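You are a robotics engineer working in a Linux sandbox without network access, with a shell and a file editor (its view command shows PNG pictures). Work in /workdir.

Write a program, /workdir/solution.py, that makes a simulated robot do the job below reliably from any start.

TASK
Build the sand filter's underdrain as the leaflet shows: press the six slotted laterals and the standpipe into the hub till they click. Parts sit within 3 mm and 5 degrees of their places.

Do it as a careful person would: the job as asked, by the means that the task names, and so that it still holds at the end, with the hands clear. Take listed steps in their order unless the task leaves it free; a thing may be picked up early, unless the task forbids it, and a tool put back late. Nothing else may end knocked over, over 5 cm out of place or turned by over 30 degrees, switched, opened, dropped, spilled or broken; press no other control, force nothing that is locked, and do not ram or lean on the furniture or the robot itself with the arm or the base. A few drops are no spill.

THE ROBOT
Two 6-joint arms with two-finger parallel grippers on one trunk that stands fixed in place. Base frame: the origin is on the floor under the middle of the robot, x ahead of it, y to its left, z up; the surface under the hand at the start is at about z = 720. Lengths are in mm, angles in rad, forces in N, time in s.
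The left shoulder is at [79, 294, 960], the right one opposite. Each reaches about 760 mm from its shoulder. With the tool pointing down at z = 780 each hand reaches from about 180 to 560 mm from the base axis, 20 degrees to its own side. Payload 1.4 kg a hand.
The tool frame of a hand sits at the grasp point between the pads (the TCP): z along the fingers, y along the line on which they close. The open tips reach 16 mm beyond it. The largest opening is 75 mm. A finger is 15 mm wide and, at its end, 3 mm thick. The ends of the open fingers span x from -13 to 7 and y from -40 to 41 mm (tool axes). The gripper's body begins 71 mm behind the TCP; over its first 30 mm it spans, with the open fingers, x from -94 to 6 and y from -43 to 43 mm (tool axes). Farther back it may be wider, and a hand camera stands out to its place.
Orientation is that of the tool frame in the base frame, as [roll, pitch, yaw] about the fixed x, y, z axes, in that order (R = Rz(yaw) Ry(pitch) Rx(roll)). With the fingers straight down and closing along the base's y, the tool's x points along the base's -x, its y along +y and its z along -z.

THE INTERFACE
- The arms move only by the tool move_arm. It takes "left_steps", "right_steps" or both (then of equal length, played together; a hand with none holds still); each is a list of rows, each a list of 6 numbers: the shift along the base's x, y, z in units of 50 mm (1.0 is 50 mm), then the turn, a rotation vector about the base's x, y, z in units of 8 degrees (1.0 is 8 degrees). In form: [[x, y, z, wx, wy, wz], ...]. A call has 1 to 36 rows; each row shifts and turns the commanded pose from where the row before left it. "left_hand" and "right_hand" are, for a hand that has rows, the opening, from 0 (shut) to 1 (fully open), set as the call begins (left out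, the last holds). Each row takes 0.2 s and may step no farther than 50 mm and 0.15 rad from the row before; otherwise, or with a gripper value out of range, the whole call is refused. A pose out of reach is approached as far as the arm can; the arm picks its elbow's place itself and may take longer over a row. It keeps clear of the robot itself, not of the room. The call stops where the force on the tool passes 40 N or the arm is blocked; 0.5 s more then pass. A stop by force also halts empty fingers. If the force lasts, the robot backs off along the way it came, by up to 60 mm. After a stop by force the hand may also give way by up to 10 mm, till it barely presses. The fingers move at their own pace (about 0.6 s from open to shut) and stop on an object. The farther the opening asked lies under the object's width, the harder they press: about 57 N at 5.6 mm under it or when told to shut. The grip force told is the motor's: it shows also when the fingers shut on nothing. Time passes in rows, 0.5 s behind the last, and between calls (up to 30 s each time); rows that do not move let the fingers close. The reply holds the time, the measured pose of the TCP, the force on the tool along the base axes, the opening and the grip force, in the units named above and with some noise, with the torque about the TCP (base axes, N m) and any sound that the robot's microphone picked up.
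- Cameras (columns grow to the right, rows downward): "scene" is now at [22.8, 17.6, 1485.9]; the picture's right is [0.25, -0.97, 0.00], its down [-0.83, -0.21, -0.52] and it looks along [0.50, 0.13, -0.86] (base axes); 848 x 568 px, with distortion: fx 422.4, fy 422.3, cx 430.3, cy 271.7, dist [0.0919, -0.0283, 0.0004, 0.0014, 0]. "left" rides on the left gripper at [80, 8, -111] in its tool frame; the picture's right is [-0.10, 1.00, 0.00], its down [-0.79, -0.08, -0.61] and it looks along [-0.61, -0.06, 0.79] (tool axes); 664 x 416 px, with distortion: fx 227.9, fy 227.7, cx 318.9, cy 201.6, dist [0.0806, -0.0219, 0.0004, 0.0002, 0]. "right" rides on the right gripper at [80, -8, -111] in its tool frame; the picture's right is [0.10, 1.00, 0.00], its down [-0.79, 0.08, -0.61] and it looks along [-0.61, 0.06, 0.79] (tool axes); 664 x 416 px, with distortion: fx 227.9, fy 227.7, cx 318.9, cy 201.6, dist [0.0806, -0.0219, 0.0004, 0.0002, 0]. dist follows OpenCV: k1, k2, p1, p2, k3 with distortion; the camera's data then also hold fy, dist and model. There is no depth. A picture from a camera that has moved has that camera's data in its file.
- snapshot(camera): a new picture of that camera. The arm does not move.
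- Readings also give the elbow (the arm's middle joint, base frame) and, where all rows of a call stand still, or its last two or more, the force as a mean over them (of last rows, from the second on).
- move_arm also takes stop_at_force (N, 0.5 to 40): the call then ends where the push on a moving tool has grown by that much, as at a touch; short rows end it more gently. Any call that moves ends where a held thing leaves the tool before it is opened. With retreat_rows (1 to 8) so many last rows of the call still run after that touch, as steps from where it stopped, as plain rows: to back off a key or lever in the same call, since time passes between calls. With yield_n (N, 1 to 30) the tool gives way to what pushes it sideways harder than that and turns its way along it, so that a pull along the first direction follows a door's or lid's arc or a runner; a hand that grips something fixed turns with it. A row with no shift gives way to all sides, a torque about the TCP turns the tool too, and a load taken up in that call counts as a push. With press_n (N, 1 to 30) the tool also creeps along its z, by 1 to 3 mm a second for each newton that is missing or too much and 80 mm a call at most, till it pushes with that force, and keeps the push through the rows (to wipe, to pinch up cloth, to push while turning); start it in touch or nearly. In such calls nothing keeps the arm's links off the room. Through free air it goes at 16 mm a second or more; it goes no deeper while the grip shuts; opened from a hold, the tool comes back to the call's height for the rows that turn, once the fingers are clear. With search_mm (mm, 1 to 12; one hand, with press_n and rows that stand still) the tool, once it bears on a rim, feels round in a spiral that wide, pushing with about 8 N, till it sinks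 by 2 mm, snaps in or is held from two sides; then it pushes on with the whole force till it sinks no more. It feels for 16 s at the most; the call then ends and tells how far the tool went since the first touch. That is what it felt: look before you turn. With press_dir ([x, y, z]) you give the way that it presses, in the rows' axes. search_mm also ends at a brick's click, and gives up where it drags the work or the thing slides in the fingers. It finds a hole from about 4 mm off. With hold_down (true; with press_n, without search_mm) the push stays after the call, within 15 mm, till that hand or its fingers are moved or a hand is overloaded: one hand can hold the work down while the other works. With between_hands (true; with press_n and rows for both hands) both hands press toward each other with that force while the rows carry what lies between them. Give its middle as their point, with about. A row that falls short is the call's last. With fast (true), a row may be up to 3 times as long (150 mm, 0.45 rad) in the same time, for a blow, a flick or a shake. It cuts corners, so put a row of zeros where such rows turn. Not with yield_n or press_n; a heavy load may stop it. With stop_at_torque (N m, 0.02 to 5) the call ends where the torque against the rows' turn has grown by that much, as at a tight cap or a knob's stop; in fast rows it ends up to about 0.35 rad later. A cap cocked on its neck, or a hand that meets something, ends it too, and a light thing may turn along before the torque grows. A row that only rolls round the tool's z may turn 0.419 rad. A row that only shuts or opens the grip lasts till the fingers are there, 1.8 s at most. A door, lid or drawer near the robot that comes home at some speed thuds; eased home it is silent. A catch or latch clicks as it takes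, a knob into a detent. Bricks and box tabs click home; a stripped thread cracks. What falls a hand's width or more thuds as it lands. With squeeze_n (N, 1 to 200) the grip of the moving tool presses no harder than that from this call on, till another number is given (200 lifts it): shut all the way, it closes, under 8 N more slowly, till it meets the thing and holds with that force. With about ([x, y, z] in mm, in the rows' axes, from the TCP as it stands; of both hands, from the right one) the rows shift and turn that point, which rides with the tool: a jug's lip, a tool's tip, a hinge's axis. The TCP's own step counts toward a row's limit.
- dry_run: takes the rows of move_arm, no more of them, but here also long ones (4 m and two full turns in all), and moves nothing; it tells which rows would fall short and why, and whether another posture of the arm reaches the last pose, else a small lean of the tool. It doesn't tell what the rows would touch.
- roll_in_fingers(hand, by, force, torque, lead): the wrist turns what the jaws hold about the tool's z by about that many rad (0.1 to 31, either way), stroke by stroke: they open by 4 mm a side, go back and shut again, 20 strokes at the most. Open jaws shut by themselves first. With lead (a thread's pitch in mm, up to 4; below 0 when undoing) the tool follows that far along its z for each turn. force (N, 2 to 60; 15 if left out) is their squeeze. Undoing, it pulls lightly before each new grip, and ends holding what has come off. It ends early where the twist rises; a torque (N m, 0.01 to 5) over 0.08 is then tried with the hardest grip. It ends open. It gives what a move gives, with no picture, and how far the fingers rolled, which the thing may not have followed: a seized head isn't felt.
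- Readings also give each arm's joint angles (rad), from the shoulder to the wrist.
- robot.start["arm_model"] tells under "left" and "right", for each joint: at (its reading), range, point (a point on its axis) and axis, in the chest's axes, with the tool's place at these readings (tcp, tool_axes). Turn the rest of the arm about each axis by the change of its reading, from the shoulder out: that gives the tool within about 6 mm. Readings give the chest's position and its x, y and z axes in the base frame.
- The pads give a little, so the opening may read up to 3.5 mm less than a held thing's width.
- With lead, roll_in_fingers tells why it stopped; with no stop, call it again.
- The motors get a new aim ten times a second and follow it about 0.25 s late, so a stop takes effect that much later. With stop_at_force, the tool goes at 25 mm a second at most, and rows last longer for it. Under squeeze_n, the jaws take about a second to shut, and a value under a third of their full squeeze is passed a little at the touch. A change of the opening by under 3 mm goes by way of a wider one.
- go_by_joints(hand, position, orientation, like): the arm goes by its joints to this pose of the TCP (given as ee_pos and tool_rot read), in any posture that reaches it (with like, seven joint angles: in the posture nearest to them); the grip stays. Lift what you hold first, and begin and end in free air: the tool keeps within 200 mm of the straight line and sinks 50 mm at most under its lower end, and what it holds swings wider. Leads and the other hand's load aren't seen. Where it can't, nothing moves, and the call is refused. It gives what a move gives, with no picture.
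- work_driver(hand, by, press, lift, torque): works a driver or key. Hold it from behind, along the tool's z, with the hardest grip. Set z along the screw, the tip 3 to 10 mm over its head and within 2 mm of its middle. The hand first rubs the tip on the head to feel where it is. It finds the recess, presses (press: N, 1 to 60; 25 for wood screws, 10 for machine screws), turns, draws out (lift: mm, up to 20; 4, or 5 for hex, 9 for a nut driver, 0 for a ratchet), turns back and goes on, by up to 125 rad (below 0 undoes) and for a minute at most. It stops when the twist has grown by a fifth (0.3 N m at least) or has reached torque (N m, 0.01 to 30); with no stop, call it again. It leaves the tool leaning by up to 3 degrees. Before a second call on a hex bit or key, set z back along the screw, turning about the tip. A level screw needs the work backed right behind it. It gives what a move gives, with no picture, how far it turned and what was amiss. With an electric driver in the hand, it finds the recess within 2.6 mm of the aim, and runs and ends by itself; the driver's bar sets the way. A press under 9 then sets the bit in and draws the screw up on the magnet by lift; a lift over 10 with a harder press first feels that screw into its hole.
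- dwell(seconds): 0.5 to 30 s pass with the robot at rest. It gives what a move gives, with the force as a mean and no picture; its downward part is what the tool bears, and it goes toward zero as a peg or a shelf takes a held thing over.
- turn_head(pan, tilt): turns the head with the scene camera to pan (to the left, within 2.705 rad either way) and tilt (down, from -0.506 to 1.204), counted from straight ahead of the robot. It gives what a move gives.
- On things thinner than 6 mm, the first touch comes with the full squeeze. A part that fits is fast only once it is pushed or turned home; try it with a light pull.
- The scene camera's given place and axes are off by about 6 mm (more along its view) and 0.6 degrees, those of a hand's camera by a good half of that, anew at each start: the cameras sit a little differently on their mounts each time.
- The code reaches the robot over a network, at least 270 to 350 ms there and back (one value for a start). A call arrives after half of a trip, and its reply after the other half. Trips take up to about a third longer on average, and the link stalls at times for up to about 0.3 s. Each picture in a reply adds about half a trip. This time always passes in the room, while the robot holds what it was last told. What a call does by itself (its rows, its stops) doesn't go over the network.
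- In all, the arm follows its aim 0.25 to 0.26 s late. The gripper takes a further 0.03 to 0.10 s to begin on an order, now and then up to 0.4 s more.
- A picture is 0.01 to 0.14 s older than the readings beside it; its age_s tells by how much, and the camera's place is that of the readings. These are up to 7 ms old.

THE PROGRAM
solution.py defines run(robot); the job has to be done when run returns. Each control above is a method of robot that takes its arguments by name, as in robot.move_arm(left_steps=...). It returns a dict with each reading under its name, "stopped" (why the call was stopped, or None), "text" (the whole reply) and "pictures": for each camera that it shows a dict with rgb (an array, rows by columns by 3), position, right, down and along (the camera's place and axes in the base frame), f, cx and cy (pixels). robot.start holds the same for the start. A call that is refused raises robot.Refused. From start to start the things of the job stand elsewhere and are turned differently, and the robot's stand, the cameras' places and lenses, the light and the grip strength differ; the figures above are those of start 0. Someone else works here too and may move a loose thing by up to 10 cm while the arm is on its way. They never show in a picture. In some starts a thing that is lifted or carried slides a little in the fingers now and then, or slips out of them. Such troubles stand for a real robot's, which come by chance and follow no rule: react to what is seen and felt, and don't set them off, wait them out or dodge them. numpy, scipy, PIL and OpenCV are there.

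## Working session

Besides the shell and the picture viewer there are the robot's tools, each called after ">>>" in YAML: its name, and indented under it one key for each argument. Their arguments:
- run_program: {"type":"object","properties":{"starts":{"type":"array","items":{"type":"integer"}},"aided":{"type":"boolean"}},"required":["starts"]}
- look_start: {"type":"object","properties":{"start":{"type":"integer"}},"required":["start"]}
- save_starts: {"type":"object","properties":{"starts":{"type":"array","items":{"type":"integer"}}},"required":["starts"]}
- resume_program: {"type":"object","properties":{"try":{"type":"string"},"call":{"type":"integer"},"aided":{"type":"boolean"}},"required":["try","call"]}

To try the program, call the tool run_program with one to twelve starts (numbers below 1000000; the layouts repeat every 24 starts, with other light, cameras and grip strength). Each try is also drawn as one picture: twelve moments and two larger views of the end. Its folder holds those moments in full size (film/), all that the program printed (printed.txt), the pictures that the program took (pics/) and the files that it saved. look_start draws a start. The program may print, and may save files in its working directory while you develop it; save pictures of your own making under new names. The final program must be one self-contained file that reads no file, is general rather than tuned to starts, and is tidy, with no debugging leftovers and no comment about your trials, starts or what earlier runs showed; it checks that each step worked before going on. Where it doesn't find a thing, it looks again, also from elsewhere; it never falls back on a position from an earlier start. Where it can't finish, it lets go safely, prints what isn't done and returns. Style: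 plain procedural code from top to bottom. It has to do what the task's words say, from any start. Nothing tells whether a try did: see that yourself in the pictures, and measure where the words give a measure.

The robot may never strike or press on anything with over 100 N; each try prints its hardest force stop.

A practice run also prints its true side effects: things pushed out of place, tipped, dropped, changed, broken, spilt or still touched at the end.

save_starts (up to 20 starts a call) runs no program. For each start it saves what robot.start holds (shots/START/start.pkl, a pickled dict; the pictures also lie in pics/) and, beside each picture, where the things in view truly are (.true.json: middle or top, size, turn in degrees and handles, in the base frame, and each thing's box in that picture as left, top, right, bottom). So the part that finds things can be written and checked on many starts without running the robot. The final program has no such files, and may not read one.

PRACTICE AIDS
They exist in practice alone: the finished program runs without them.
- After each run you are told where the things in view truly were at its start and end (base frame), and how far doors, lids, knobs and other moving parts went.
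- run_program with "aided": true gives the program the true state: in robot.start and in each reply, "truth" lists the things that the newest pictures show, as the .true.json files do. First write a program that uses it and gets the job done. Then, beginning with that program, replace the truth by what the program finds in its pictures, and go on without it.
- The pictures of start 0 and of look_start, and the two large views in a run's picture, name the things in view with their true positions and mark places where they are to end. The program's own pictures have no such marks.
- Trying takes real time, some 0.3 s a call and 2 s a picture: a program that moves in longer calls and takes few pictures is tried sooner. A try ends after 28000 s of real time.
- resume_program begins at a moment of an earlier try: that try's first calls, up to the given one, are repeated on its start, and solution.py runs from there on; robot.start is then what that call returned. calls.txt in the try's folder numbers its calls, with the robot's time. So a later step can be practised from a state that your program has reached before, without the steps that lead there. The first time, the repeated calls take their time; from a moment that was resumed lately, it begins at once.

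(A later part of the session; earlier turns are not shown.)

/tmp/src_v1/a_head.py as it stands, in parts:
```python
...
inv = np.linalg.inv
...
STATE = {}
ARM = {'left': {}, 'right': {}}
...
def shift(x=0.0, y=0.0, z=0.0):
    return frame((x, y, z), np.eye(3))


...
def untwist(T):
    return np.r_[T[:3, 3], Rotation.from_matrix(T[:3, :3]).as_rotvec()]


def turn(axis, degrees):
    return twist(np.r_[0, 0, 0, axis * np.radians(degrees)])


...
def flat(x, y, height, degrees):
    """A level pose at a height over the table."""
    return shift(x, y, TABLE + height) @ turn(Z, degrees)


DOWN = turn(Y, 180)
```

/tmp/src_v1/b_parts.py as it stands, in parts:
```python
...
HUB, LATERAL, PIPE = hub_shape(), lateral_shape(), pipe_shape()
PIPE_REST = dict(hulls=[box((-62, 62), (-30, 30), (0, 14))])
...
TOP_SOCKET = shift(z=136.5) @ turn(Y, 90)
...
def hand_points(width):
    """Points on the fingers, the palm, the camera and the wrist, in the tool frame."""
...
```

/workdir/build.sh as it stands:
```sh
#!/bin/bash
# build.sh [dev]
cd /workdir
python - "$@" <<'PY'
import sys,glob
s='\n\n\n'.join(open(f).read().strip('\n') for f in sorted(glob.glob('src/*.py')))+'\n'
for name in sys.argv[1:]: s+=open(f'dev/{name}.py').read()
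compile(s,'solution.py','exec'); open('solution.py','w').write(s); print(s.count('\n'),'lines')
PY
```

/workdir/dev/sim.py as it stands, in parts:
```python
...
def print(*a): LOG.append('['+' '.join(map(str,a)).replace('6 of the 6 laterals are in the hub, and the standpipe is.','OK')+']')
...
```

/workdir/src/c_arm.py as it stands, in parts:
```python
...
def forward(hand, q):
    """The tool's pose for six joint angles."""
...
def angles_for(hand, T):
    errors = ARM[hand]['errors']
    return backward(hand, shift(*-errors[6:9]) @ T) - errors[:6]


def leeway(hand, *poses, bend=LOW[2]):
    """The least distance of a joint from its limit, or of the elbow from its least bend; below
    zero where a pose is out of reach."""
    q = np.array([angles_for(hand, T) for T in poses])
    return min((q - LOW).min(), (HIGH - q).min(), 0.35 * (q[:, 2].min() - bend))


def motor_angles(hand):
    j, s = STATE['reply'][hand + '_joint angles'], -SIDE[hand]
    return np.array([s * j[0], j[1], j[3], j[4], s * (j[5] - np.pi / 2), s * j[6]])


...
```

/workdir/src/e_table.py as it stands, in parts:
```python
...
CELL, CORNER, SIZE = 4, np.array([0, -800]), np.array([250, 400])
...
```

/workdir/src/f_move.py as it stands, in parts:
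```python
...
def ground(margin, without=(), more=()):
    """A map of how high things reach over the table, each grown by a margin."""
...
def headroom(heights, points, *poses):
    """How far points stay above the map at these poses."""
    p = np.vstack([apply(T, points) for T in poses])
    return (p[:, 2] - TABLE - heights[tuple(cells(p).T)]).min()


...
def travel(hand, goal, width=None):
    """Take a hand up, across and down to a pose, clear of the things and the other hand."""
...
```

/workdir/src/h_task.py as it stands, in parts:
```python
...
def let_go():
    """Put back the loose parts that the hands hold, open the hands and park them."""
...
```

View /tmp/a.png

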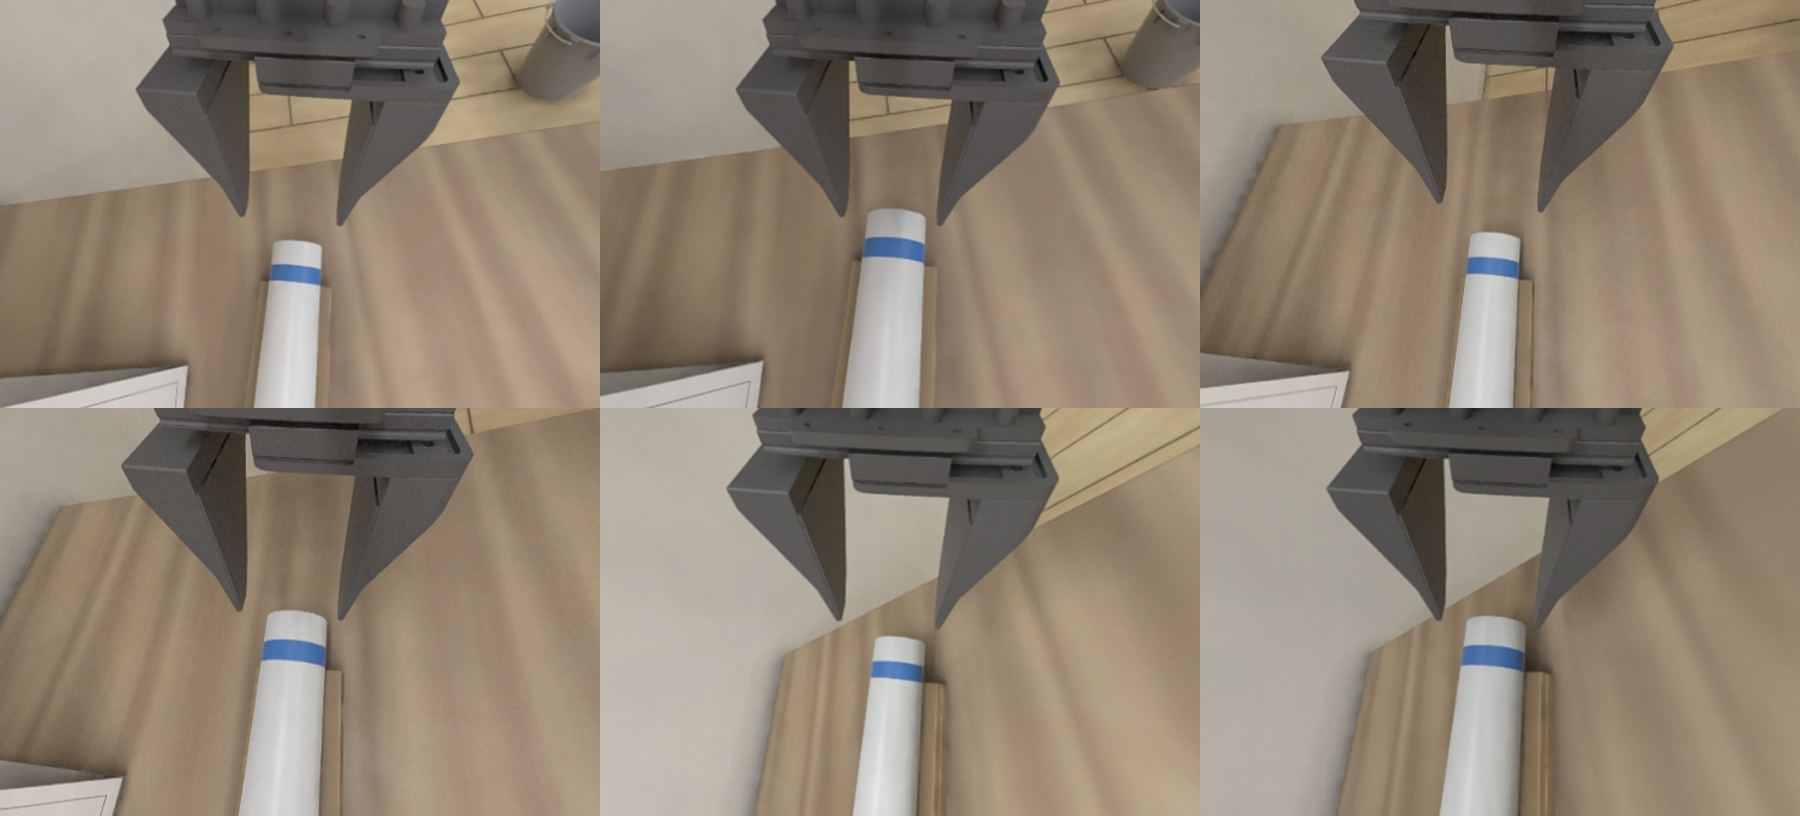

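```bash
cd /workdir/dev && cat > t4b.py <<'EOF'
exec(open('lib.py').read())
STATE.update(things=[],clutter=np.zeros(SIZE,np.float32))
p=dict(part=PIPE,pose=flat(744,-179,28,109));STATE['rests']=[dict(part=PIPE_REST,pose=shift(z=-28)@p['pose'])]
H=ground(8,[p]);pts=hand_points(51);hub=flat(460,40,0,30)
for x in (-86,88):
  for flip in (0,180):
    for pitch in (-30,-20,-10,0,15,30):
      g=shift(x)@turn(Y,-pitch)@turn(Z,flip)@DOWN@shift(z=-8);best=[]
      for spin in range(-60,61,5):
        P=[p['pose']@turn(X,spin)@g@shift(z=-b) for b in (0,40,85)]
        if headroom(H,pts,*P)>-2: best.append((round(leeway('right',*P),3),spin,round(headroom(H,pts,*P)),angles_for('right',P[0]).round(2)))
      seat=max(leeway('right',hub@turn(Z,s)@TOP_SOCKET@g,shift(z=45)@hub@turn(Z,s)@TOP_SOCKET@g) for s in range(0,360,10))
      print(x,flip,pitch,'seat %.2f'%seat,*(max(best,key=lambda b:b[0]) if best else ()))
EOF
python t4b.py
cat > x3.py <<'EOF'

def run(robot):
    import pickle, re
    STATE.update(robot=robot, reply=robot.start, clicks=0, things=[], rests=[], clutter=np.zeros(SIZE, np.float32))
    for hand in ARM:
        ARM[hand].update(errors=np.zeros(15), way=np.zeros(6), aim=motor_angles(hand), held=None, home=None, calibrated=False, adrift=False)
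    let_go()
    h='left';rng=np.random.default_rng(0);out=[]
    travel(h,shift(450,200,900)@DOWN)
    T0=forward(h,ARM[h]['aim'])
    while len(out)<220:
        y=rng.uniform(-200,520);z=rng.uniform(740,930);bearing=np.degrees(np.arctan2(y-300,300))
        T=shift(450,y,z)@turn(Z,bearing+rng.uniform(-100,100))@turn(X,rng.uniform(-25,25))@turn(Y,-rng.uniform(0,50))@DOWN
        if leeway(h,T,shift(-100)@T,shift(-170)@T)<0.0: continue
        s=np.r_[(T-T0)[:3,3]/50,untwist(T@inv(T0))[3:]/np.radians(8)]
        r=robot.dry_run(left_steps=[s.tolist()]+[[-.2,0,0,0,0,0]]*30)
        out.append((T,r['text']))
        if len(out)<3: print(r['text'][:600])
    pickle.dump(out,open('body.pkl','wb'))
EOF
cd .. && ./build.sh x3
```

```text
-86 0 -30 seat -0.70 -0.18 -15 -1 [ 0.23  1.6   0.24  0.98  0.49 -1.69]
-86 0 -20 seat -0.61 -0.18 -20 -1 [ 0.19  1.58  0.24  0.93  0.3  -1.71]
-86 0 -10 seat -0.51 -0.18 -25 -1 [ 0.14  1.57  0.24  0.88  0.09 -1.75]
-86 0 0 seat -1.20 -0.18 -30 -1 [ 0.09  1.56  0.24  0.83 -0.12 -1.78]
-86 0 15 seat 0.11 -0.18 -40 -2 [-0.    1.59  0.24  0.71 -0.46 -1.85]
-86 0 30 seat 0.15 -0.18 -45 -1 [-0.08  1.62  0.24  0.75 -0.78 -1.97]
-86 180 -30 seat -0.70 0.065 -45 0 [0.08 1.47 0.61 0.2  0.34 1.38]
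-86 180 -20 seat -0.45 0.16 -55 -1 [ 0.02  1.4   0.88 -0.14  0.09  1.39]
-86 180 -10 seat -0.11 0.147 -60 -1 [-0.04  1.45  0.84 -0.2  -0.15  1.39]
-86 180 0 seat 0.35 0.042 -60 -1 [-0.09  1.59  0.54  0.   -0.36  1.35]
-86 180 15 seat 0.59 -0.18 -55 -1 [-0.14  1.7   0.24  0.39 -0.63  1.25]
-86 180 30 seat 0.49 -0.18 -35 -1 [-0.15  1.63  0.24  0.99 -0.74  1.03]
88 0 -30 seat -0.57 -0.18 -35 -1 [ 0.5   1.65  0.24  0.74  0.61 -1.4 ]
88 0 -20 seat -0.54 0.066 -50 0 [ 0.47  1.52  0.61  0.18  0.45 -1.47]
88 0 -10 seat -0.52 0.229 -60 -1 [ 0.43  1.36  1.07 -0.33  0.26 -1.52]
88 0 0 seat -1.13 0.267 -60 -1 [ 0.38  1.3   1.18 -0.39  0.04 -1.55]
88 0 15 seat 0.11 0.281 -60 -1 [ 0.29  1.28  1.22 -0.4  -0.3  -1.59]
88 0 30 seat 0.22 0.199 -55 -2 [ 0.2   1.32  1.04 -0.13 -0.63 -1.66]
88 180 -30 seat -0.86 0.261 -60 -2 [ 0.39  1.31  1.17 -0.36  0.57  1.6 ]
88 180 -20 seat -0.70 0.255 -55 -2 [ 0.33  1.27  1.15 -0.24  0.35  1.57]
88 180 -10 seat -0.46 0.217 -50 -1 [ 0.27  1.28  1.04 -0.06  0.13  1.53]
88 180 0 seat 0.05 0.135 -45 -2 [ 0.22  1.37  0.81  0.19 -0.08  1.49]
88 180 15 seat 0.53 -0.18 -35 -2 [ 0.15  1.61  0.24  0.73 -0.36  1.41]
88 180 30 seat 0.58 -0.18 -20 -1 [ 0.11  1.6   0.24  1.09 -0.59  1.32]
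1232 lines
```

>>> run_program:
  starts: [0]
  aided: true

```text
start 0: the program ran to its end; ended at 106 s after 223 calls; force stops 0; side effects: none; picture: runs/018_start0/film.png
truly, at the start (base frame, mm): filter hub middle [450.0, 59.0, 749.0], turned 86.0 degrees; slotted lateral middle [619.0, 493.0, 734.0], turned -97.0 degrees; slotted lateral middle [458.0, 424.0, 734.0], turned -104.0 degrees; slotted lateral middle [414.0, 254.0, 734.0], turned -105.0 degrees; slotted lateral middle [511.0, -34.0, 734.0], turned -86.0 degrees; slotted lateral middle [485.0, -143.0, 734.0], turned -94.0 degrees; slotted lateral middle [507.0, -233.0, 734.0], turned -109.0 degrees; standpipe middle [628.0, -153.0, 748.0], turned -3.0 degrees; pipe rest middle [630.0, -154.0, 727.0], turned -93.0 degrees
truly, at the end (base frame, mm): filter hub middle [450.0, 59.0, 749.0], turned 86.0 degrees; slotted lateral middle [619.0, 493.0, 734.0], turned -97.0 degrees; slotted lateral middle [458.0, 424.0, 734.0], turned -104.0 degrees; slotted lateral middle [414.0, 254.0, 734.0], turned -105.0 degrees; slotted lateral middle [511.0, -34.0, 734.0], turned -86.0 degrees; slotted lateral middle [485.0, -143.0, 734.0], turned -94.0 degrees; slotted lateral middle [507.0, -233.0, 734.0], turned -109.0 degrees; standpipe middle [628.0, -153.0, 748.0], turned -3.0 degrees; leaflet middle [805.0, 173.0, 853.0], turned -98.0 degrees; pipe rest middle [630.0, -154.0, 727.0], turned -93.0 degrees
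left hand would fall short: row 30, 31 (row 30: the arm would meet the robot's body; short by 8.0 mm and 0.0 rad; no clear posture reaches the last pose from here; it does with the tool turned by [-0.14, 0.175, 0.14] rad about the base axes)
every row is in reach
```

```bash
cd /workdir; cat build.sh; wc -l src/*.py; cat src/a_head.py src/b_parts.py src/c_arm.py
```

```text
#!/bin/bash
# build.sh [dev]
cd /workdir
python - "$@" <<'PY'
import sys,glob
s='\n\n\n'.join(open(f).read().strip('\n') for f in sorted(glob.glob('src/*.py')))+'\n'
for name in sys.argv[1:]: s+=open(f'dev/{name}.py').read()
compile(s,'solution.py','exec'); open('solution.py','w').write(s); print(s.count('\n'),'lines')
PY
   77 src/a_head.py
   95 src/b_parts.py
  190 src/c_arm.py
  188 src/d_eye.py
  144 src/e_table.py
  169 src/f_move.py
  124 src/g_plan.py
  222 src/h_task.py
 1209 total
"""Build the sand filter's underdrain: six laterals in opposite pairs, then the standpipe.

Lengths are in mm and poses are 4 x 4 matrices in the base frame. A hub's frame lies in the
middle of its foot, x along a socket. A lateral's or the standpipe's frame lies in its
middle, x toward the spigot. A grip is the pose of the tool in the frame of the part.
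"""
import itertools

import cv2
import numpy as np
from scipy.optimize import least_squares
from scipy.spatial.transform import Rotation

TABLE = 720.0
SIDE = {'left': 1, 'right': -1}
OTHER = {'left': 'right', 'right': 'left'}
X, Y, Z = np.eye(3)
inv = np.linalg.inv
norm = np.linalg.norm

STATE = {}
ARM = {'left': {}, 'right': {}}


class Trouble(Exception):
    """A step did not work; the hands let go and the table is looked at anew."""


# ---------------------------------------------------------------- poses

def frame(position, rotation):
    T = np.eye(4)
    T[:3, :3], T[:3, 3] = rotation, position
    return T


def shift(x=0.0, y=0.0, z=0.0):
    return frame((x, y, z), np.eye(3))


def twist(v):
    """The pose of a shift v[:3] and a rotation vector v[3:]."""
    return frame(v[:3], cv2.Rodrigues(np.array(v[3:], float))[0])


def untwist(T):
    return np.r_[T[:3, 3], Rotation.from_matrix(T[:3, :3]).as_rotvec()]


def turn(axis, degrees):
    return twist(np.r_[0, 0, 0, axis * np.radians(degrees)])


def apply(T, points):
    return points @ T[:3, :3].T + T[:3, 3]


def heading(T):
    return np.degrees(np.arctan2(T[1, 0], T[0, 0]))


def wrap(degrees, period=360):
    return (degrees + period / 2) % period - period / 2


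def apart(A, B):
    return norm(A[:3, 3] - B[:3, 3])


def flat(x, y, height, degrees):
    """A level pose at a height over the table."""
    return shift(x, y, TABLE + height) @ turn(Z, degrees)


DOWN = turn(Y, 180)


# ---------------------------------------------------------------- the parts

def across(axis):
    u = np.cross(axis, Z if abs(axis[2]) < 0.9 else Y)
    return u / norm(u), np.cross(axis, u / norm(u))


def ring(axis, at, radius, lift=0.0, count=36):
    """Points of a circle round an axis, each with its tangent."""
    u, v = across(axis)
    a = np.arange(count)[:, None] * 2 * np.pi / count
    return np.hstack([Z * lift + axis * at + radius * (np.cos(a) * u + np.sin(a) * v),
                      np.cos(a) * v - np.sin(a) * u])


def segment(p, q, count=4):
    s = (np.arange(count)[:, None] + 0.5) / count
    return np.hstack([p + (q - p) * s, np.tile((q - p) / norm(q - p), (count, 1))])


def box(*spans):
    return np.array(list(itertools.product(*spans)), float)


def shape(name, edges, rods, fillers, **more):
    """Sharp edges, and cylinders (axis, from, to, radius, lift); fillers only hide things."""
    solids = rods + fillers
    hulls = [np.vstack([ring(a, s, r, lift, 12)[:, :3] for s in (s0, s1)])
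             for a, s0, s1, r, lift in solids]
    skin = np.vstack([ring(a, s, r, lift, 8)[:, :3] for a, s0, s1, r, lift in solids
                      for s in np.linspace(s0, s1, int((s1 - s0) / 20) + 2)])
    return dict(name=name, edges=np.vstack(edges), rods=rods, solids=solids, hulls=hulls,
                skin=skin, **more)


def hub_shape(filled=(), topped=False):
    """The hub, with laterals in these sockets and perhaps the standpipe."""
    edges = [ring(Z, 3, 45), ring(Z, 35.3, 29.1), ring(Z, 57.7, 23.4), ring(Z, 56.3, 16.5)]
    rods, fillers = [(Z, 0.5, 3, 45, 0), (Z, 4, 35.3, 29.1, 0), (Z, 35.3, 56.6, 23.4, 0)], []
    for k in range(6):
        axis = turn(Z, 60 * k)[:3, 0]
        edges += [ring(axis, 49.7, 13.7, 21, 24), ring(axis, 50.2, 11.2, 21, 24)]
        rods.append((axis, 26.5, 49.5, 13.7, 21))
        if k in filled:
            edges.append(ring(axis, 150, 14.1, 21, 24))
            rods += [(axis, 62, 142, 12.6, 21), (axis, 142, 150, 14.1, 21)]
            fillers += [(axis, 48, 63, 15.5, 21), (axis, 149, 153, 12, 21)]
    if topped:
        rods.append((Z, 58, 236, 20, 0))
    return shape('hub', edges, rods, fillers, height=0, width=45, span=72, spin=0, filled=filled, topped=topped)


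def lateral_shape():
    corners = [apply(turn(X, 60 * k), Y * 16.2) for k in range(7)]
    edges = [ring(X, -60, 11.3), ring(X, -57, 14.1), ring(X, -49.1, 14.1), ring(X, 57, 9.5)]
    for p, q in zip(corners, corners[1:]):
        edges += [segment(p + X * 31.1, p + X * 42.9), segment(p + X * 31.1, q + X * 31.1),
                  segment(p + X * 42.9, q + X * 42.9)]
    rods = [(X, -57, -49.1, 14.1, 0), (X, -49.1, 31.1, 12.65, 0), (X, 42.9, 56, 9.75, 0)]
    fillers = [(X, 31.1, 42.9, 14.3, 0), (X, -60, -56, 11.8, 0), (X, 55, 57.3, 9.8, 0)]
    return shape('lateral', edges, rods, fillers, height=14, width=24, span=44, spin=15, spigot=16)


def pipe_shape():
    edges = [ring(X, at, 19.8) for at in (-98.8, -81.1, -69.4, 80)] + [ring(X, 98.8, 15)]
    rods = [(X, -98.8, 80, 19.8, 0), (X, 80, 97, 16.35, 0)]
    return shape('standpipe', edges, rods, [(X, 96, 98.8, 15.3, 0)], height=28, width=39, span=51, spin=45,
                 spigot=21)


HUB, LATERAL, PIPE = hub_shape(), lateral_shape(), pipe_shape()
PIPE_REST = dict(hulls=[box((-62, 62), (-30, 30), (0, 14))])
SOCKETS = [turn(Z, 60 * k) @ shift(94, 0, 21) @ turn(Z, 180) for k in range(6)]
TOP_SOCKET = shift(z=136.5) @ turn(Y, 90)


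def finger(side, opening):
    """Corners of a finger in the tool frame: its thin end, then its base."""
    end = [(7, 0, 16), (-8, 0, 16), (7, 3, 16), (-8, 3, 16)]
    knee = [(7, 0, -16), (-38, 0, -16), (7, 6, -16), (-38, 6, -16)]
    base = [(7, 0, -62), (-92, 0, -45), (7, 25, -55), (7, 25, -66), (-92, 25, -45)]
    return [(np.array(p, float) + Y * opening / 2) * (1, side, 1) for p in (end + knee, knee + base)]


PALM = box((8, -94), (-45, 45), (-62, -101))


def hand_points(width):
    """Points on the fingers, the palm, the camera and the wrist, in the tool frame."""
    lines = [(7, 3, 16), (7, 6, -16), (7, 25, -55)], [(-8, 3, 16), (-38, 6, -16), (-92, 25, -45)]
    side = np.vstack([np.linspace(p, q, 5) for line in lines for p, q in zip(line, line[1:])]) + Y * width / 2
    return np.vstack([side, side * (1, -1, 1), PALM, box((66, 94), (-22, 0, 22), (-97, -125)),
                      box((10, -90), (-45, 45), (-150, -210))])


# ---------------------------------------------------------------- the arms

LOW = np.array([-2.4, -1.4, 0.42, -1.45, -1.42, -1.94])
HIGH = np.array([2.4, 2.0, 2.9, 1.45, 1.42, 1.94])
STIFFNESS = np.array([80, 80, 80, 11, 11, 10]) * 1000.0         # N mm per rad
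FRICTION_UP = np.array([8, 20, 16, 16, 16, 13]) / 1000          # rad that a joint trails its aim
FRICTION_DOWN = np.array([8, 27, 20, 16, 16, 13]) / 1000
BACKLASH = np.array([2.5, 1.3, 0.3, 0.3, 0.6, 1.3]) / 1000
# How far an arm may be off: six joint zeros, its shoulder's place, its camera's pose.
ARM_DOUBT = np.array([.012, .012, .012, .035, .04, .06, 7, 7, 4, 3, 3, 3, .006, .006, .006])
MOUNT = {h: frame((80.3, 8 * s, -110.4), Rotation.from_matrix(
    [[-.0975 * s, -.7872, -.6089], [.9952, -.0771 * s, -.0597 * s], [0, -.6118, .791]]).as_matrix())
    for h, s in SIDE.items()}


def forward(hand, q):
    """The tool's pose for six joint angles."""
    a, b, c = q[0], q[1] + q[2], q[1] + q[2] + q[3]
    out = 20 + 264 * np.sin(q[1]) - 60 * np.cos(b) + 245 * np.sin(b) + 74 * np.sin(c)
    up = 264 * np.cos(q[1]) + 60 * np.sin(b) + 245 * np.cos(b) + 74 * np.cos(c)
    R = np.linalg.multi_dot([cv2.Rodrigues(v)[0] for v in (a * Z, c * Y, q[4] * X, q[5] * Z)])
    wrist = [60 + out * np.cos(a), 300 * SIDE[hand] + out * np.sin(a), 960 + up]
    return frame(wrist + R @ [44, 0, 166.3], R)


def backward(hand, T):
    """The joint angles for a pose of the tool; the elbow is straight where it is too far."""
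    w = T[:3, 3] - T[:3, :3] @ [44, 0, 166.3] - [60, 300 * SIDE[hand], 960]
    a = np.arctan2(w[1], w[0])
    M = turn(Z, -np.degrees(a))[:3, :3] @ T[:3, :3]
    c = np.arctan2(M[0, 2], M[2, 2]) % (2 * np.pi)
    out, up = np.hypot(w[0], w[1]) - 20 - 74 * np.sin(c), w[2] - 74 * np.cos(c)
    fore = np.hypot(60, 245)
    bend = np.arccos(np.clip((out ** 2 + up ** 2 - 264 ** 2 - fore ** 2) / (528 * fore), -1, 1))
    q1 = np.arctan2(out, up) - np.arctan2(fore * np.sin(bend), 264 + fore * np.cos(bend))
    q2 = bend + np.arctan2(60, 245)
    return np.array([a, q1, q2, c - q1 - q2, -np.arcsin(np.clip(M[1, 2], -1, 1)),
                     np.arctan2(M[1, 0], M[1, 1])])


def true_pose(hand, q, errors=None):
    errors = ARM[hand]['errors'] if errors is None else errors
    return shift(*errors[6:9]) @ forward(hand, q + errors[:6])


def camera_pose(hand, q, errors=None):
    errors = ARM[hand]['errors'] if errors is None else errors
    return true_pose(hand, q, errors) @ MOUNT[hand] @ twist(errors[9:])


def angles_for(hand, T):
    errors = ARM[hand]['errors']
    return backward(hand, shift(*-errors[6:9]) @ T) - errors[:6]


def leeway(hand, *poses, bend=LOW[2]):
    """The least distance of a joint from its limit, or of the elbow from its least bend; below
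    zero where a pose is out of reach."""
    q = np.array([angles_for(hand, T) for T in poses])
    return min((q - LOW).min(), (HIGH - q).min(), 0.35 * (q[:, 2].min() - bend))


def motor_angles(hand):
    j, s = STATE['reply'][hand + '_joint angles'], -SIDE[hand]
    return np.array([s * j[0], j[1], j[3], j[4], s * (j[5] - np.pi / 2), s * j[6]])


def angles(hand):
    return motor_angles(hand) - BACKLASH * ARM[hand]['way']


def where(hand):
    return true_pose(hand, angles(hand))


def opening(hand):
    return STATE['reply'][hand + '_opening']


def held_pose(hand):
    return where(hand) @ inv(ARM[hand]['grip'])


def lead(way):
    """How far the aim has to run ahead of joints that go this way."""
    return way * (np.where(way > 0, FRICTION_UP, FRICTION_DOWN) + BACKLASH)


def lean(hand, force):
    """The offset of the aim with which the soft joints press with this force."""
    q = angles(hand)
    arms = [true_pose(hand, q + d)[:3, 3] - true_pose(hand, q)[:3, 3] for d in 1e-4 * np.eye(6)]
    return np.array(arms) / 1e-4 @ force / STIFFNESS


def send(aims, grips=None):
    """Take the hands through lists of aims (joint angles), together, and listen."""
    rows = {h: [] for h in aims}
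    for i in range(max(map(len, aims.values()))):
        steps = {}
        for h in aims:
            q = aims[h][min(i, len(aims[h]) - 1)]
            old, new = forward(h, ARM[h]['aim']), forward(h, q)
            steps[h] = np.r_[new[:3, 3] - old[:3, 3], untwist(new @ inv(old))[3:]]
            ARM[h]['aim'] = q
        count = 1 + int(max(max(norm(s[:3]) / 48, norm(s[3:]) / 0.145) for s in steps.values()))
        for h in aims:
            rows[h] += [(steps[h] / count / np.repeat([50, np.radians(8)], 3)).tolist()] * count
    widths = {h + '_hand': width / 75 for h, width in (grips or {}).items()}
    for i in range(0, max(map(len, rows.values())), 36):
        reply = STATE['robot'].move_arm(**{h + '_steps': rows[h][i:i + 36] for h in rows}, **widths)
        STATE['reply'] = reply
        STATE['clicks'] += str(reply.get('heard')).count('snap')
        cut_short = reply['stopped'] or [reply[k] for k in reply if 'out of reach' in k]
        if cut_short:
            for h in aims:
                ARM[h].update(aim=motor_angles(h), adrift=True)
        for h in ARM:
            if ARM[h]['held'] and opening(h) < 14:
                name, ARM[h]['held'] = ARM[h]['held']['part']['name'], None
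                raise Trouble(f'the {name} slipped out of the {h} hand')
        if cut_short:
            raise Trouble(f'a move was cut short: {cut_short}')


def rest(hand, rows=2, width=None):
    send({hand: [ARM[hand]['aim']] * rows}, None if width is None else {hand: width})


def aims_along(hand, path):
    """Aims that make the joints follow a path in spite of their friction."""
    aims, last = [], angles(hand)
    for q in path:
        moves = abs(q - last) > 0.002
        ARM[hand]['way'] = np.where(moves, np.sign(q - last), ARM[hand]['way'])
        last = np.where(moves, q, last)
        aims.append(last + lead(ARM[hand]['way']))
    return aims


def eased(count):
    s = np.arange(1, count + 1) / count
    return 0.3 * s + 0.35 * (1 - np.cos(np.pi * s))


def straight(hand, start, goal, step=15.0):
    """Joint angles along the tool's straight way."""
    change = untwist(inv(start) @ goal)
    count = 1 + int(max(norm(change[:3]) / step, norm(change[3:]) / 0.06))
    return [np.clip(angles_for(hand, start @ twist(change * s)), LOW - 0.04, HIGH + 0.04)
            for s in eased(count)]


def slide(goals, step=15.0):
    """Move the hands straight to their goals."""
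    aims = {h: aims_along(h, straight(h, where(h), goals[h], step)) for h in goals}
    send({h: aims[h] + aims[h][-1:] for h in aims})


def nudge(goals, forces=None):
    """One short move in which each aim keeps the lead that its joint is seen to need; forces
    are added to what the hands press with."""
    aims = {}
    for hand, goal in goals.items():
        arm, target = ARM[hand], angles_for(hand, goal)
        ahead = arm['aim'] - angles(hand)
        if forces:
            ahead += lean(hand, forces[hand])
        else:
            turns = (target - angles(hand)) * arm['way'] < -0.004
            arm['way'] = np.where(turns, -arm['way'], arm['way'])
            ahead = np.where(turns, 0.7 * lead(arm['way']), ahead)
        aim = np.clip(target + ahead, LOW - 0.1, HIGH + 0.1)
        aims[hand] = [(arm['aim'] + aim) / 2, aim, aim]
    send(aims)


def creep(hand, goal, step):
    """Move a hand straight to a goal in nudges; tells whether it got there."""
    start = where(hand)
    count = 1 + int(apart(start, goal) / step)
    for i in range(count + 2):
        if i < count or apart(where(hand), goal) > 3:
            nudge({hand: start @ twist(untwist(inv(start) @ goal) * min((i + 1) / count, 1))})
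    return apart(where(hand), goal) < 7


def relax(hands):
    """Take back the force with which the hands press or pull."""
    send({h: [motor_angles(h)] * 2 for h in hands})
```

```bash
cd /workdir; cat src/d_eye.py src/e_table.py
```

```text
# ---------------------------------------------------------------- seeing

def project(view, points):
    """Pixels of points given in the base frame."""
    p = apply(inv(view['pose']), points)
    x, y = (p[..., i] / np.maximum(p[..., 2], 0.45 * norm(p, axis=-1)) for i in (0, 1))
    k1, k2, p1, p2, k3 = view['dist']
    r2 = np.minimum(x * x + y * y, 3.2)
    d = 1 + r2 * (k1 + r2 * (k2 + r2 * k3))
    return np.stack([view['f'] * (x * d + 2 * p1 * x * y + p2 * (r2 + 2 * x * x)) + view['cx'],
                     view['fy'] * (y * d + p1 * (r2 + 2 * y * y) + 2 * p2 * x * y) + view['cy']], -1)


def sample(image, pixels, kind=cv2.INTER_LINEAR):
    return cv2.remap(image, pixels.astype(np.float32), None, kind)


def cover(view, pose, hulls, border=3):
    """Leave out of a view what these convex bodies hide."""
    for hull in hulls:
        corners = cv2.convexHull(project(view, apply(pose, hull)).round().astype(np.int32))
        cv2.fillConvexPoly(view['free'], corners, 0)
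        cv2.polylines(view['free'], [corners], True, 0, 2 * border)


def develop(picture):
    """A view: the camera's given pose, the picture's brightness, warmth and gradients."""
    view = {k: picture[k] for k in ('f', 'fy', 'cx', 'cy', 'dist')}
    axes = np.transpose([picture['right'], picture['down'], picture['along']])
    view['pose'] = frame(picture['position'], Rotation.from_matrix(axes).as_matrix())
    rgb = cv2.GaussianBlur(picture['rgb'].astype(np.float32), (0, 0), 0.6)
    view['light'] = rgb.mean(2)
    tint = cv2.GaussianBlur(rgb[..., 0] - rgb[..., 2], (0, 0), 0.7)
    view['warmth'] = tint / (3 * view['light'] + 20)
    gain = 1 / np.sqrt(cv2.blur(view['light'], (15, 15)) / 128 + 0.1)
    view['slopes'] = np.dstack([cv2.Scharr(c, -1, dx, 1 - dx) / 32 * gain
                                for c in (view['light'], 0.7 * tint) for dx in (1, 0)])
    view['free'] = np.pad(np.ones(np.subtract(tint.shape, 8), np.float32), 4)
    return view


def look(camera):
    """Take a picture; a hand comes to rest first, and its own fingers are left out."""
    if camera != 'scene':
        for _ in range(4):
            before = where(camera)
            rest(camera, 1)
            if apart(before, where(camera)) < 1.2:
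                break
    view = develop(STATE['robot'].snapshot(camera=camera)['pictures'][camera])
    if camera == 'scene':
        return view
    view['angles'] = backward(camera, view['pose'] @ inv(MOUNT[camera])) - BACKLASH * ARM[camera]['way']
    view['pose'], view['tool'] = camera_pose(camera, view['angles']), true_pose(camera, view['angles'])
    cover(view, view['tool'], finger(1, opening(camera)) + finger(-1, opening(camera)) + [PALM], 4)
    return view


def hidden(part, points, eye):
    """Which points of a part lie behind its own cylinders."""
    rays = (eye - points) / norm(eye - points, axis=1)[:, None]
    behind = np.zeros(len(points), bool)
    for axis, s0, s1, radius, lift in part['solids']:
        p = points - Z * lift
        along, rate = p @ axis, rays @ axis + 1e-9
        a, b = 1 - rate ** 2 + 1e-9, (p * rays).sum(1) - along * rate
        square = b * b - a * ((p * p).sum(1) - along ** 2 - (radius - 0.35) ** 2)
        root = np.sqrt(np.maximum(square, 0))
        ends = np.sort([(s0 + 0.35 - along) / rate, (s1 - 0.35 - along) / rate], 0)
        behind |= np.minimum((root - b) / a, ends[1]) > np.maximum((-root - b) / a, ends[0]).clip(0)
    return behind


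def outline(part, eye):
    """All points of a part that can show as edges from the eye, with their tangents."""
    edges = [part['edges']]
    for axis, s0, s1, radius, lift in part['rods']:
        out = eye - Z * lift - axis * (eye - Z * lift).dot(axis)
        c = min(radius / norm(out), 0.999)
        for side in (1, -1):
            p = Z * lift + radius * (c * out + side * np.sqrt(1 - c * c) * np.cross(axis, out)) / norm(out)
            edges.append(segment(p + axis * s0, p + axis * s1, int((s1 - s0) / 3) + 1))
    return np.vstack(edges)


def match_edges(view, part, pose, width):
    """A part's visible edge points, their normals in the picture, the way to the picture's
    edge along these, and that edge's strength."""
    eye = apply(inv(pose), view['pose'][:3, 3])
    edges = outline(part, eye)
    pixels = project(view, apply(pose, edges[:, :3]))
    tangent = project(view, apply(pose, edges[:, :3] + edges[:, 3:])) - pixels
    normal = tangent[:, ::-1] * (-1, 1) / (norm(tangent, axis=1)[:, None] + 1e-9)
    steps = np.arange(-width - 0.5, width + 0.6, 0.5)
    slopes = sample(view['slopes'], pixels[:, None] + normal[:, None] * steps[:, None], cv2.INTER_CUBIC)
    strength = norm(np.einsum('nscd,nd->nsc', slopes.reshape(len(edges), -1, 2, 2), normal), axis=2)
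    a, b, c = strength[:, :-2], strength[:, 1:-1], strength[:, 2:]
    peaks = b * ((b >= a) & (b > c))
    best = np.arange(len(edges)), (np.sqrt(peaks) * np.exp(-0.7 * (steps[1:-1] / width) ** 2)).argmax(1)
    way = steps[1:-1][best[1]] + (0.25 * (a - c) / np.minimum(a - 2 * b + c, -1e-6))[best].clip(-0.5, 0.5)
    shows = ~hidden(part, edges[:, :3], eye) & (sample(view['free'], pixels[None])[0] > 0.9)
    shows &= norm(tangent, axis=1) > 0.25 * np.median(norm(tangent, axis=1))
    return shows, edges[:, :3], normal, way, peaks[best]


def fit(views, part, guess, doubt, widths=(6, 5, 4, 3, 2, 1.5, 1.5), start=None):
    """Fit a part's pose to the pictures' edges, near a guess with a doubt of (mm, mm, mm,
    degrees, degrees, degrees) in its own axes. Gives the pose and the share of edges met."""
    prior = np.diag(1 / np.r_[doubt[:3], np.radians(doubt[3:])] ** 2)
    probes = np.diag([0.1] * 3 + [0.001] * 3)
    pose = guess if start is None else start
    for width in widths:
        A, b, met = prior.copy(), -prior @ untwist(inv(guess) @ pose), []
        for view in views:
            shows, *found = match_edges(view, part, pose, width)
            points, normal, way, strength = (f[shows] for f in found)
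            moved = project(view, np.array([apply(pose @ twist(d), points) for d in [np.zeros(6), *probes]]))
            J = ((moved[1:] - moved[0]) * normal).sum(2).T / probes.diagonal()
            trust = np.clip((strength - 1.5) / 6, 0, 1)
            step = np.zeros(6)
            for _ in range(3):
                weight = 2 * trust / (1 + ((way - J @ step) / (0.3 * width)) ** 2)
                step = np.linalg.solve(A + J.T @ (J * weight[:, None]), b + J.T @ (weight * way))
            A, b = A + J.T @ (J * weight[:, None]), b + J.T @ (weight * way)
            met += list(np.clip(2 * trust, 0, 1) * np.exp(-(way / 0.7) ** 2))
        pose = pose @ twist(np.linalg.solve(A, b))
    return pose, np.sum(met) / max(len(met), 50)


def polish(views, part, guess, doubt, start=None):
    """Fit, then try afresh from beside the best pose for as long as that meets more edges."""
    pose, quality = fit(views, part, guess, doubt, start=start)
    hops = np.diag(np.r_[np.minimum(doubt[:3], 5), np.radians(np.minimum(doubt[3:], 4))])
    for _ in range(3):
        tries = [fit(views, part, guess, doubt, (4, 3, 2, 1.5, 1.5), pose @ twist(hop)) for hop in [*hops, *-hops]]
        other, better = max(tries, key=lambda t: t[1])
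        if better < quality + 0.015:
            break
        pose, quality = other, better
    return fit(views, part, guess, doubt, (1.5, 1.5, 1.5), pose)


def seek(view, part, guess, radius, doubt):
    """Fit a part that may lie within a radius of the guess, across the line of sight."""
    shows, points, normal = match_edges(view, part, guess, 1)[:3]
    if shows.sum() < 20:
        return guess, 0.0
    ray = guess[:3, 3] - view['pose'][:3, 3]
    steps = np.arange(-radius, radius + 1, 2.5)
    shifts = np.array(list(itertools.product(steps, steps))) @ across(ray / norm(ray))
    pixels = project(view, apply(guess, points[shows]) + shifts[:, None])
    slopes = [sample(view['slopes'], pixels + normal[shows] * d) for d in (-1.5, 0, 1.5)]
    strength = norm((np.reshape(slopes, (3, len(shifts), -1, 2, 2)) * normal[shows, None]).sum(4), axis=3)
    score = (strength.max(0).clip(1, 8) * sample(view['free'], pixels)).mean(1).astype(np.float32)
    peaks = score * (score == cv2.dilate(score.reshape(len(steps), -1), np.ones((3, 3))).ravel())
    best = [np.zeros(3), *shifts[np.argsort(-peaks)[:2 + radius // 15]]]
    return max((fit([view], part, shift(*s) @ guess, doubt) for s in best), key=lambda t: t[1])


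def sight(view, thing, radius, doubt=(15, 15, 2.5, 0.5, 0.7, 8)):
    """The pose of a level thing that should lie within a radius of where it was seen last."""
    part, old = thing['part'], thing['pose']
    rough = seek(view, part, old, radius, np.add(doubt, (0, 0, 8, 0, 1, 0)))[0]
    level = flat(*rough[:2, 3], old[2, 3] - TABLE, heading(rough))
    pose, quality = polish([view], part, level, doubt, rough)
    if quality < 0.38 or apart(pose, old) > radius + 8:
        raise Trouble(f"the {part['name']} is not where it was")
    return pose


def sight_bore(view, seat):
    """How far across its axis a socket's dark bore lies from where this seat would have it."""
    mouth = seat @ shift(44)
    eye = apply(inv(mouth), view['pose'][:3, 3])
    face = box([0], range(-13, 14), range(-13, 14))
    face = face[norm(face, axis=1) < 13]
    floor = face - (face - eye) * LATERAL['spigot'] / eye[0]
    dark = (norm(face, axis=1) < 11) & (norm(floor[:, 1:], axis=1) < 10.3)
    shifts = box([0], np.arange(-12, 12.1, 0.25), np.arange(-7, 7.1, 0.5))
    pixels = project(view, apply(mouth, shifts[:, None] + face))
    light, free = np.log(sample(view['light'], pixels) + 10), sample(view['free'], pixels)
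    rim, bore = ((light * free) @ part / (free @ part + 1e-6) for part in (~dark, dark))
    contrast = (rim - bore) * (free @ dark > 0.2 * dark.sum())
    if contrast.max() < 0.45:
        raise Trouble('the socket does not show before the lateral')
    return shifts[contrast.argmax()]


# ---------------------------------------------------------------- the table, seen from the head

CELL, CORNER, SIZE = 4, np.array([0, -800]), np.array([250, 400])
HEAD_POSES = [(0.05, 1.0), (0.35, 0.9), (-0.3, 0.9), (0.05, 1.15)]
SCENE_DOUBT = (8, 8, 4, 1, 2, 10)


def cells(points):
    return np.clip((points[..., :2] - CORNER) / CELL, 0, SIZE - 1).round().astype(np.int32)


def paint(grid, points, value):
    cv2.fillConvexPoly(grid, cv2.convexHull(cells(points)[:, ::-1].copy()), float(value))


def disc(radius):
    return cv2.getStructuringElement(cv2.MORPH_ELLIPSE, (2 * round(radius / CELL) + 1,) * 2)


def top_view(view, image, height):
    """An image laid on a level plane, cell by cell."""
    x, y = np.indices(SIZE) * CELL + CORNER[:, None, None]
    pixels = project(view, np.dstack([x, y, np.full(x.shape, TABLE + height)]))
    return sample(np.float32(image * view['free']), pixels)


def mark_wood(view):
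    """Note how far each pixel is something other than wood, and how light it is against wood."""
    middle = project(view, box(range(350, 600, 10), range(-250, 400, 10), [TABLE]))[None]
    wood = np.percentile(sample(view['warmth'], middle), 60)
    view['other'] = np.clip((wood - 0.04 - view['warmth']) / 0.05, 0, 1)
    view['shade'] = view['light'] / np.median(sample(view['light'], middle))


def spot(view, part, count):
    """Level poses where a blotch of the part's size and shade lies on the wood."""
    dark = part is HUB
    alike = np.clip((1.25 - view['shade'] if dark else view['shade'] - 0.5) / 0.3, 0, 1)
    image = top_view(view, view['other'] * alike, 24 if dark else part['height'])
    length, width = (0, 42) if dark else (part['skin'][:, 0].max() - 14, part['width'] / 2 + 1)
    x, y = np.mgrid[-30:31, -30:31] * CELL
    turns = np.arange(0, 1 if dark else 180, 6)
    scores = []
    for a in np.radians(turns):
        out = np.hypot((abs(x * np.cos(a) + y * np.sin(a)) - length).clip(0), y * np.cos(a) - x * np.sin(a)) - width
        inner, outer = out < -2, (out > 5) & (out < 18)
        scores.append(cv2.filter2D(image, -1, inner / inner.sum() - outer / outer.sum()))
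    score, which = np.max(scores, 0), np.argmax(scores, 0)
    x, y = np.indices(SIZE) * CELL + CORNER[:, None, None]
    score[(x < 200) | (np.hypot(x - 60, abs(y) - 300) > 830) | (abs(y) > 660)] = 0
    peaks = np.argwhere((score == cv2.dilate(score, disc(16))) & (score > 0.25))
    peaks = sorted(peaks, key=lambda p: -score[tuple(p)])[:count]
    return [flat(*(CORNER + CELL * p), part['height'], turns[which[tuple(p)]]) for p in peaks]


def find(view, part, count, least):
    """Up to count such parts on the table, the best fit first."""
    turns = range(0, 60, 12) if part is HUB else (0, 180)
    found = [max((seek(view, part, guess @ turn(Z, a), 10, SCENE_DOUBT) for a in turns), key=lambda t: t[1])
             for guess in spot(view, part, count + 5)]
    poses = []
    for pose, quality in sorted(found, key=lambda t: -t[1]):
        if quality > least and all(apart(pose, p) > 22 for p in poses):
            poses.append(pose)
    return [dict(part=part, pose=flat(*p[:2, 3], part['height'], heading(p))) for p in poses[:count]]


def sits_at(view, part, seat):
    """Whether a part sits in a socket, rather than before it or not at all."""
    fits = [fit([view], part, seat @ shift(-back), (8, 4, 3, 1, 3, 5)) for back in (0, 30, 42)]
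    pose, quality = max(fits, key=lambda t: t[1])
    return quality > 0.45 and apart(pose, seat) < 9


def level_hub(view, hub, radius):
    """The hub's pose on the table, within a radius of where it was seen last."""
    pose = sight(view, hub, radius, SCENE_DOUBT)
    return flat(*pose[:2, 3], 0, heading(pose))


def read_table(view):
    """The hub with what is in it, and the loose parts; nothing if the hub does not show."""
    mark_wood(view)
    hubs = find(view, HUB, 1, 0.33)
    if not hubs:
        return []
    pose = hubs[0]['pose']
    filled = tuple(k for k in range(6) if sits_at(view, LATERAL, pose @ SOCKETS[k]))
    hub = dict(part=hub_shape(filled, sits_at(view, PIPE, pose @ TOP_SOCKET)), pose=pose)
    hub['pose'] = level_hub(view, hub, 5)
    cover(view, hub['pose'], hub['part']['hulls'], 2)
    things = [hub]
    for part, count, least in ((PIPE, 1 - hub['part']['topped'], 0.6), (LATERAL, 6 - len(filled), 0.5)):
        for thing in find(view, part, count, least) if count else ():
            cover(view, thing['pose'], part['hulls'], 2)
            things.append(thing)
    return things


def map_table(view, things):
    """Map how high the other things stand. The leaflet is told from the wall by its print."""
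    paper = cv2.morphologyEx(view['shade'], cv2.MORPH_CLOSE, np.ones((31, 31)))
    ink = np.uint8((view['shade'] < 0.55 * paper) & (view['other'] * view['free'] > 0.9))
    solid = view['other'] * cv2.dilate(cv2.erode(ink, np.ones((2, 2))), np.ones((41, 41)))
    standing, heights = 1, np.zeros(SIZE, np.float32)
    for height in range(0, 300, 20):
        layer = cv2.morphologyEx(np.uint8(top_view(view, solid, height) > 0.5), cv2.MORPH_OPEN, disc(8))
        standing = standing & cv2.morphologyEx(layer, cv2.MORPH_CLOSE, disc(12))
        heights += 20 * standing
    # Near the robot, what is not wood is the floor beyond the table's edge, or something low.
    i, j = cells(np.array([500, 430]))
    heights[:i] = np.minimum(heights[:i], 50)
    heights[:i, :j] = 0
    STATE['clutter'] = heights
    if 'table' not in STATE:
        STATE['table'] = np.zeros(SIZE, np.uint8)
        paint(STATE['table'], np.vstack([apply(t['pose'], t['part']['skin']) for t in things]), 1)
        STATE['table'] = cv2.erode(STATE['table'], disc(20))
        STATE['rests'] = [dict(part=PIPE_REST, pose=shift(z=-PIPE['height']) @ t['pose'])
                          for t in things if t['part'] is PIPE]
    for thing in things:
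        if thing['part'] is PIPE and all(apart(thing['pose'], rest['pose']) > 45 for rest in STATE['rests']):
            thing['pose'][2, 3] = TABLE + 20


def survey():
    """Look over the table with the hands parked, from more than one side if a part is missing."""
    best = 0, None, None
    for pan, tilt in HEAD_POSES:
        if STATE.get('head') != (pan, tilt):
            STATE['head'], STATE['reply'] = (pan, tilt), STATE['robot'].turn_head(pan=pan, tilt=tilt)
        view = look('scene')
        things = read_table(view)
        count = len(things) + sum(len(t['part']['filled']) + t['part']['topped'] for t in things[:1])
        if count > best[0]:
            best = count, view, things
        if count == 8:
            break
    if not best[0]:
        raise Trouble('the hub is not to be seen')
    STATE['things'], STATE['hub'] = best[2], best[2][0]
    map_table(*best[1:])
```

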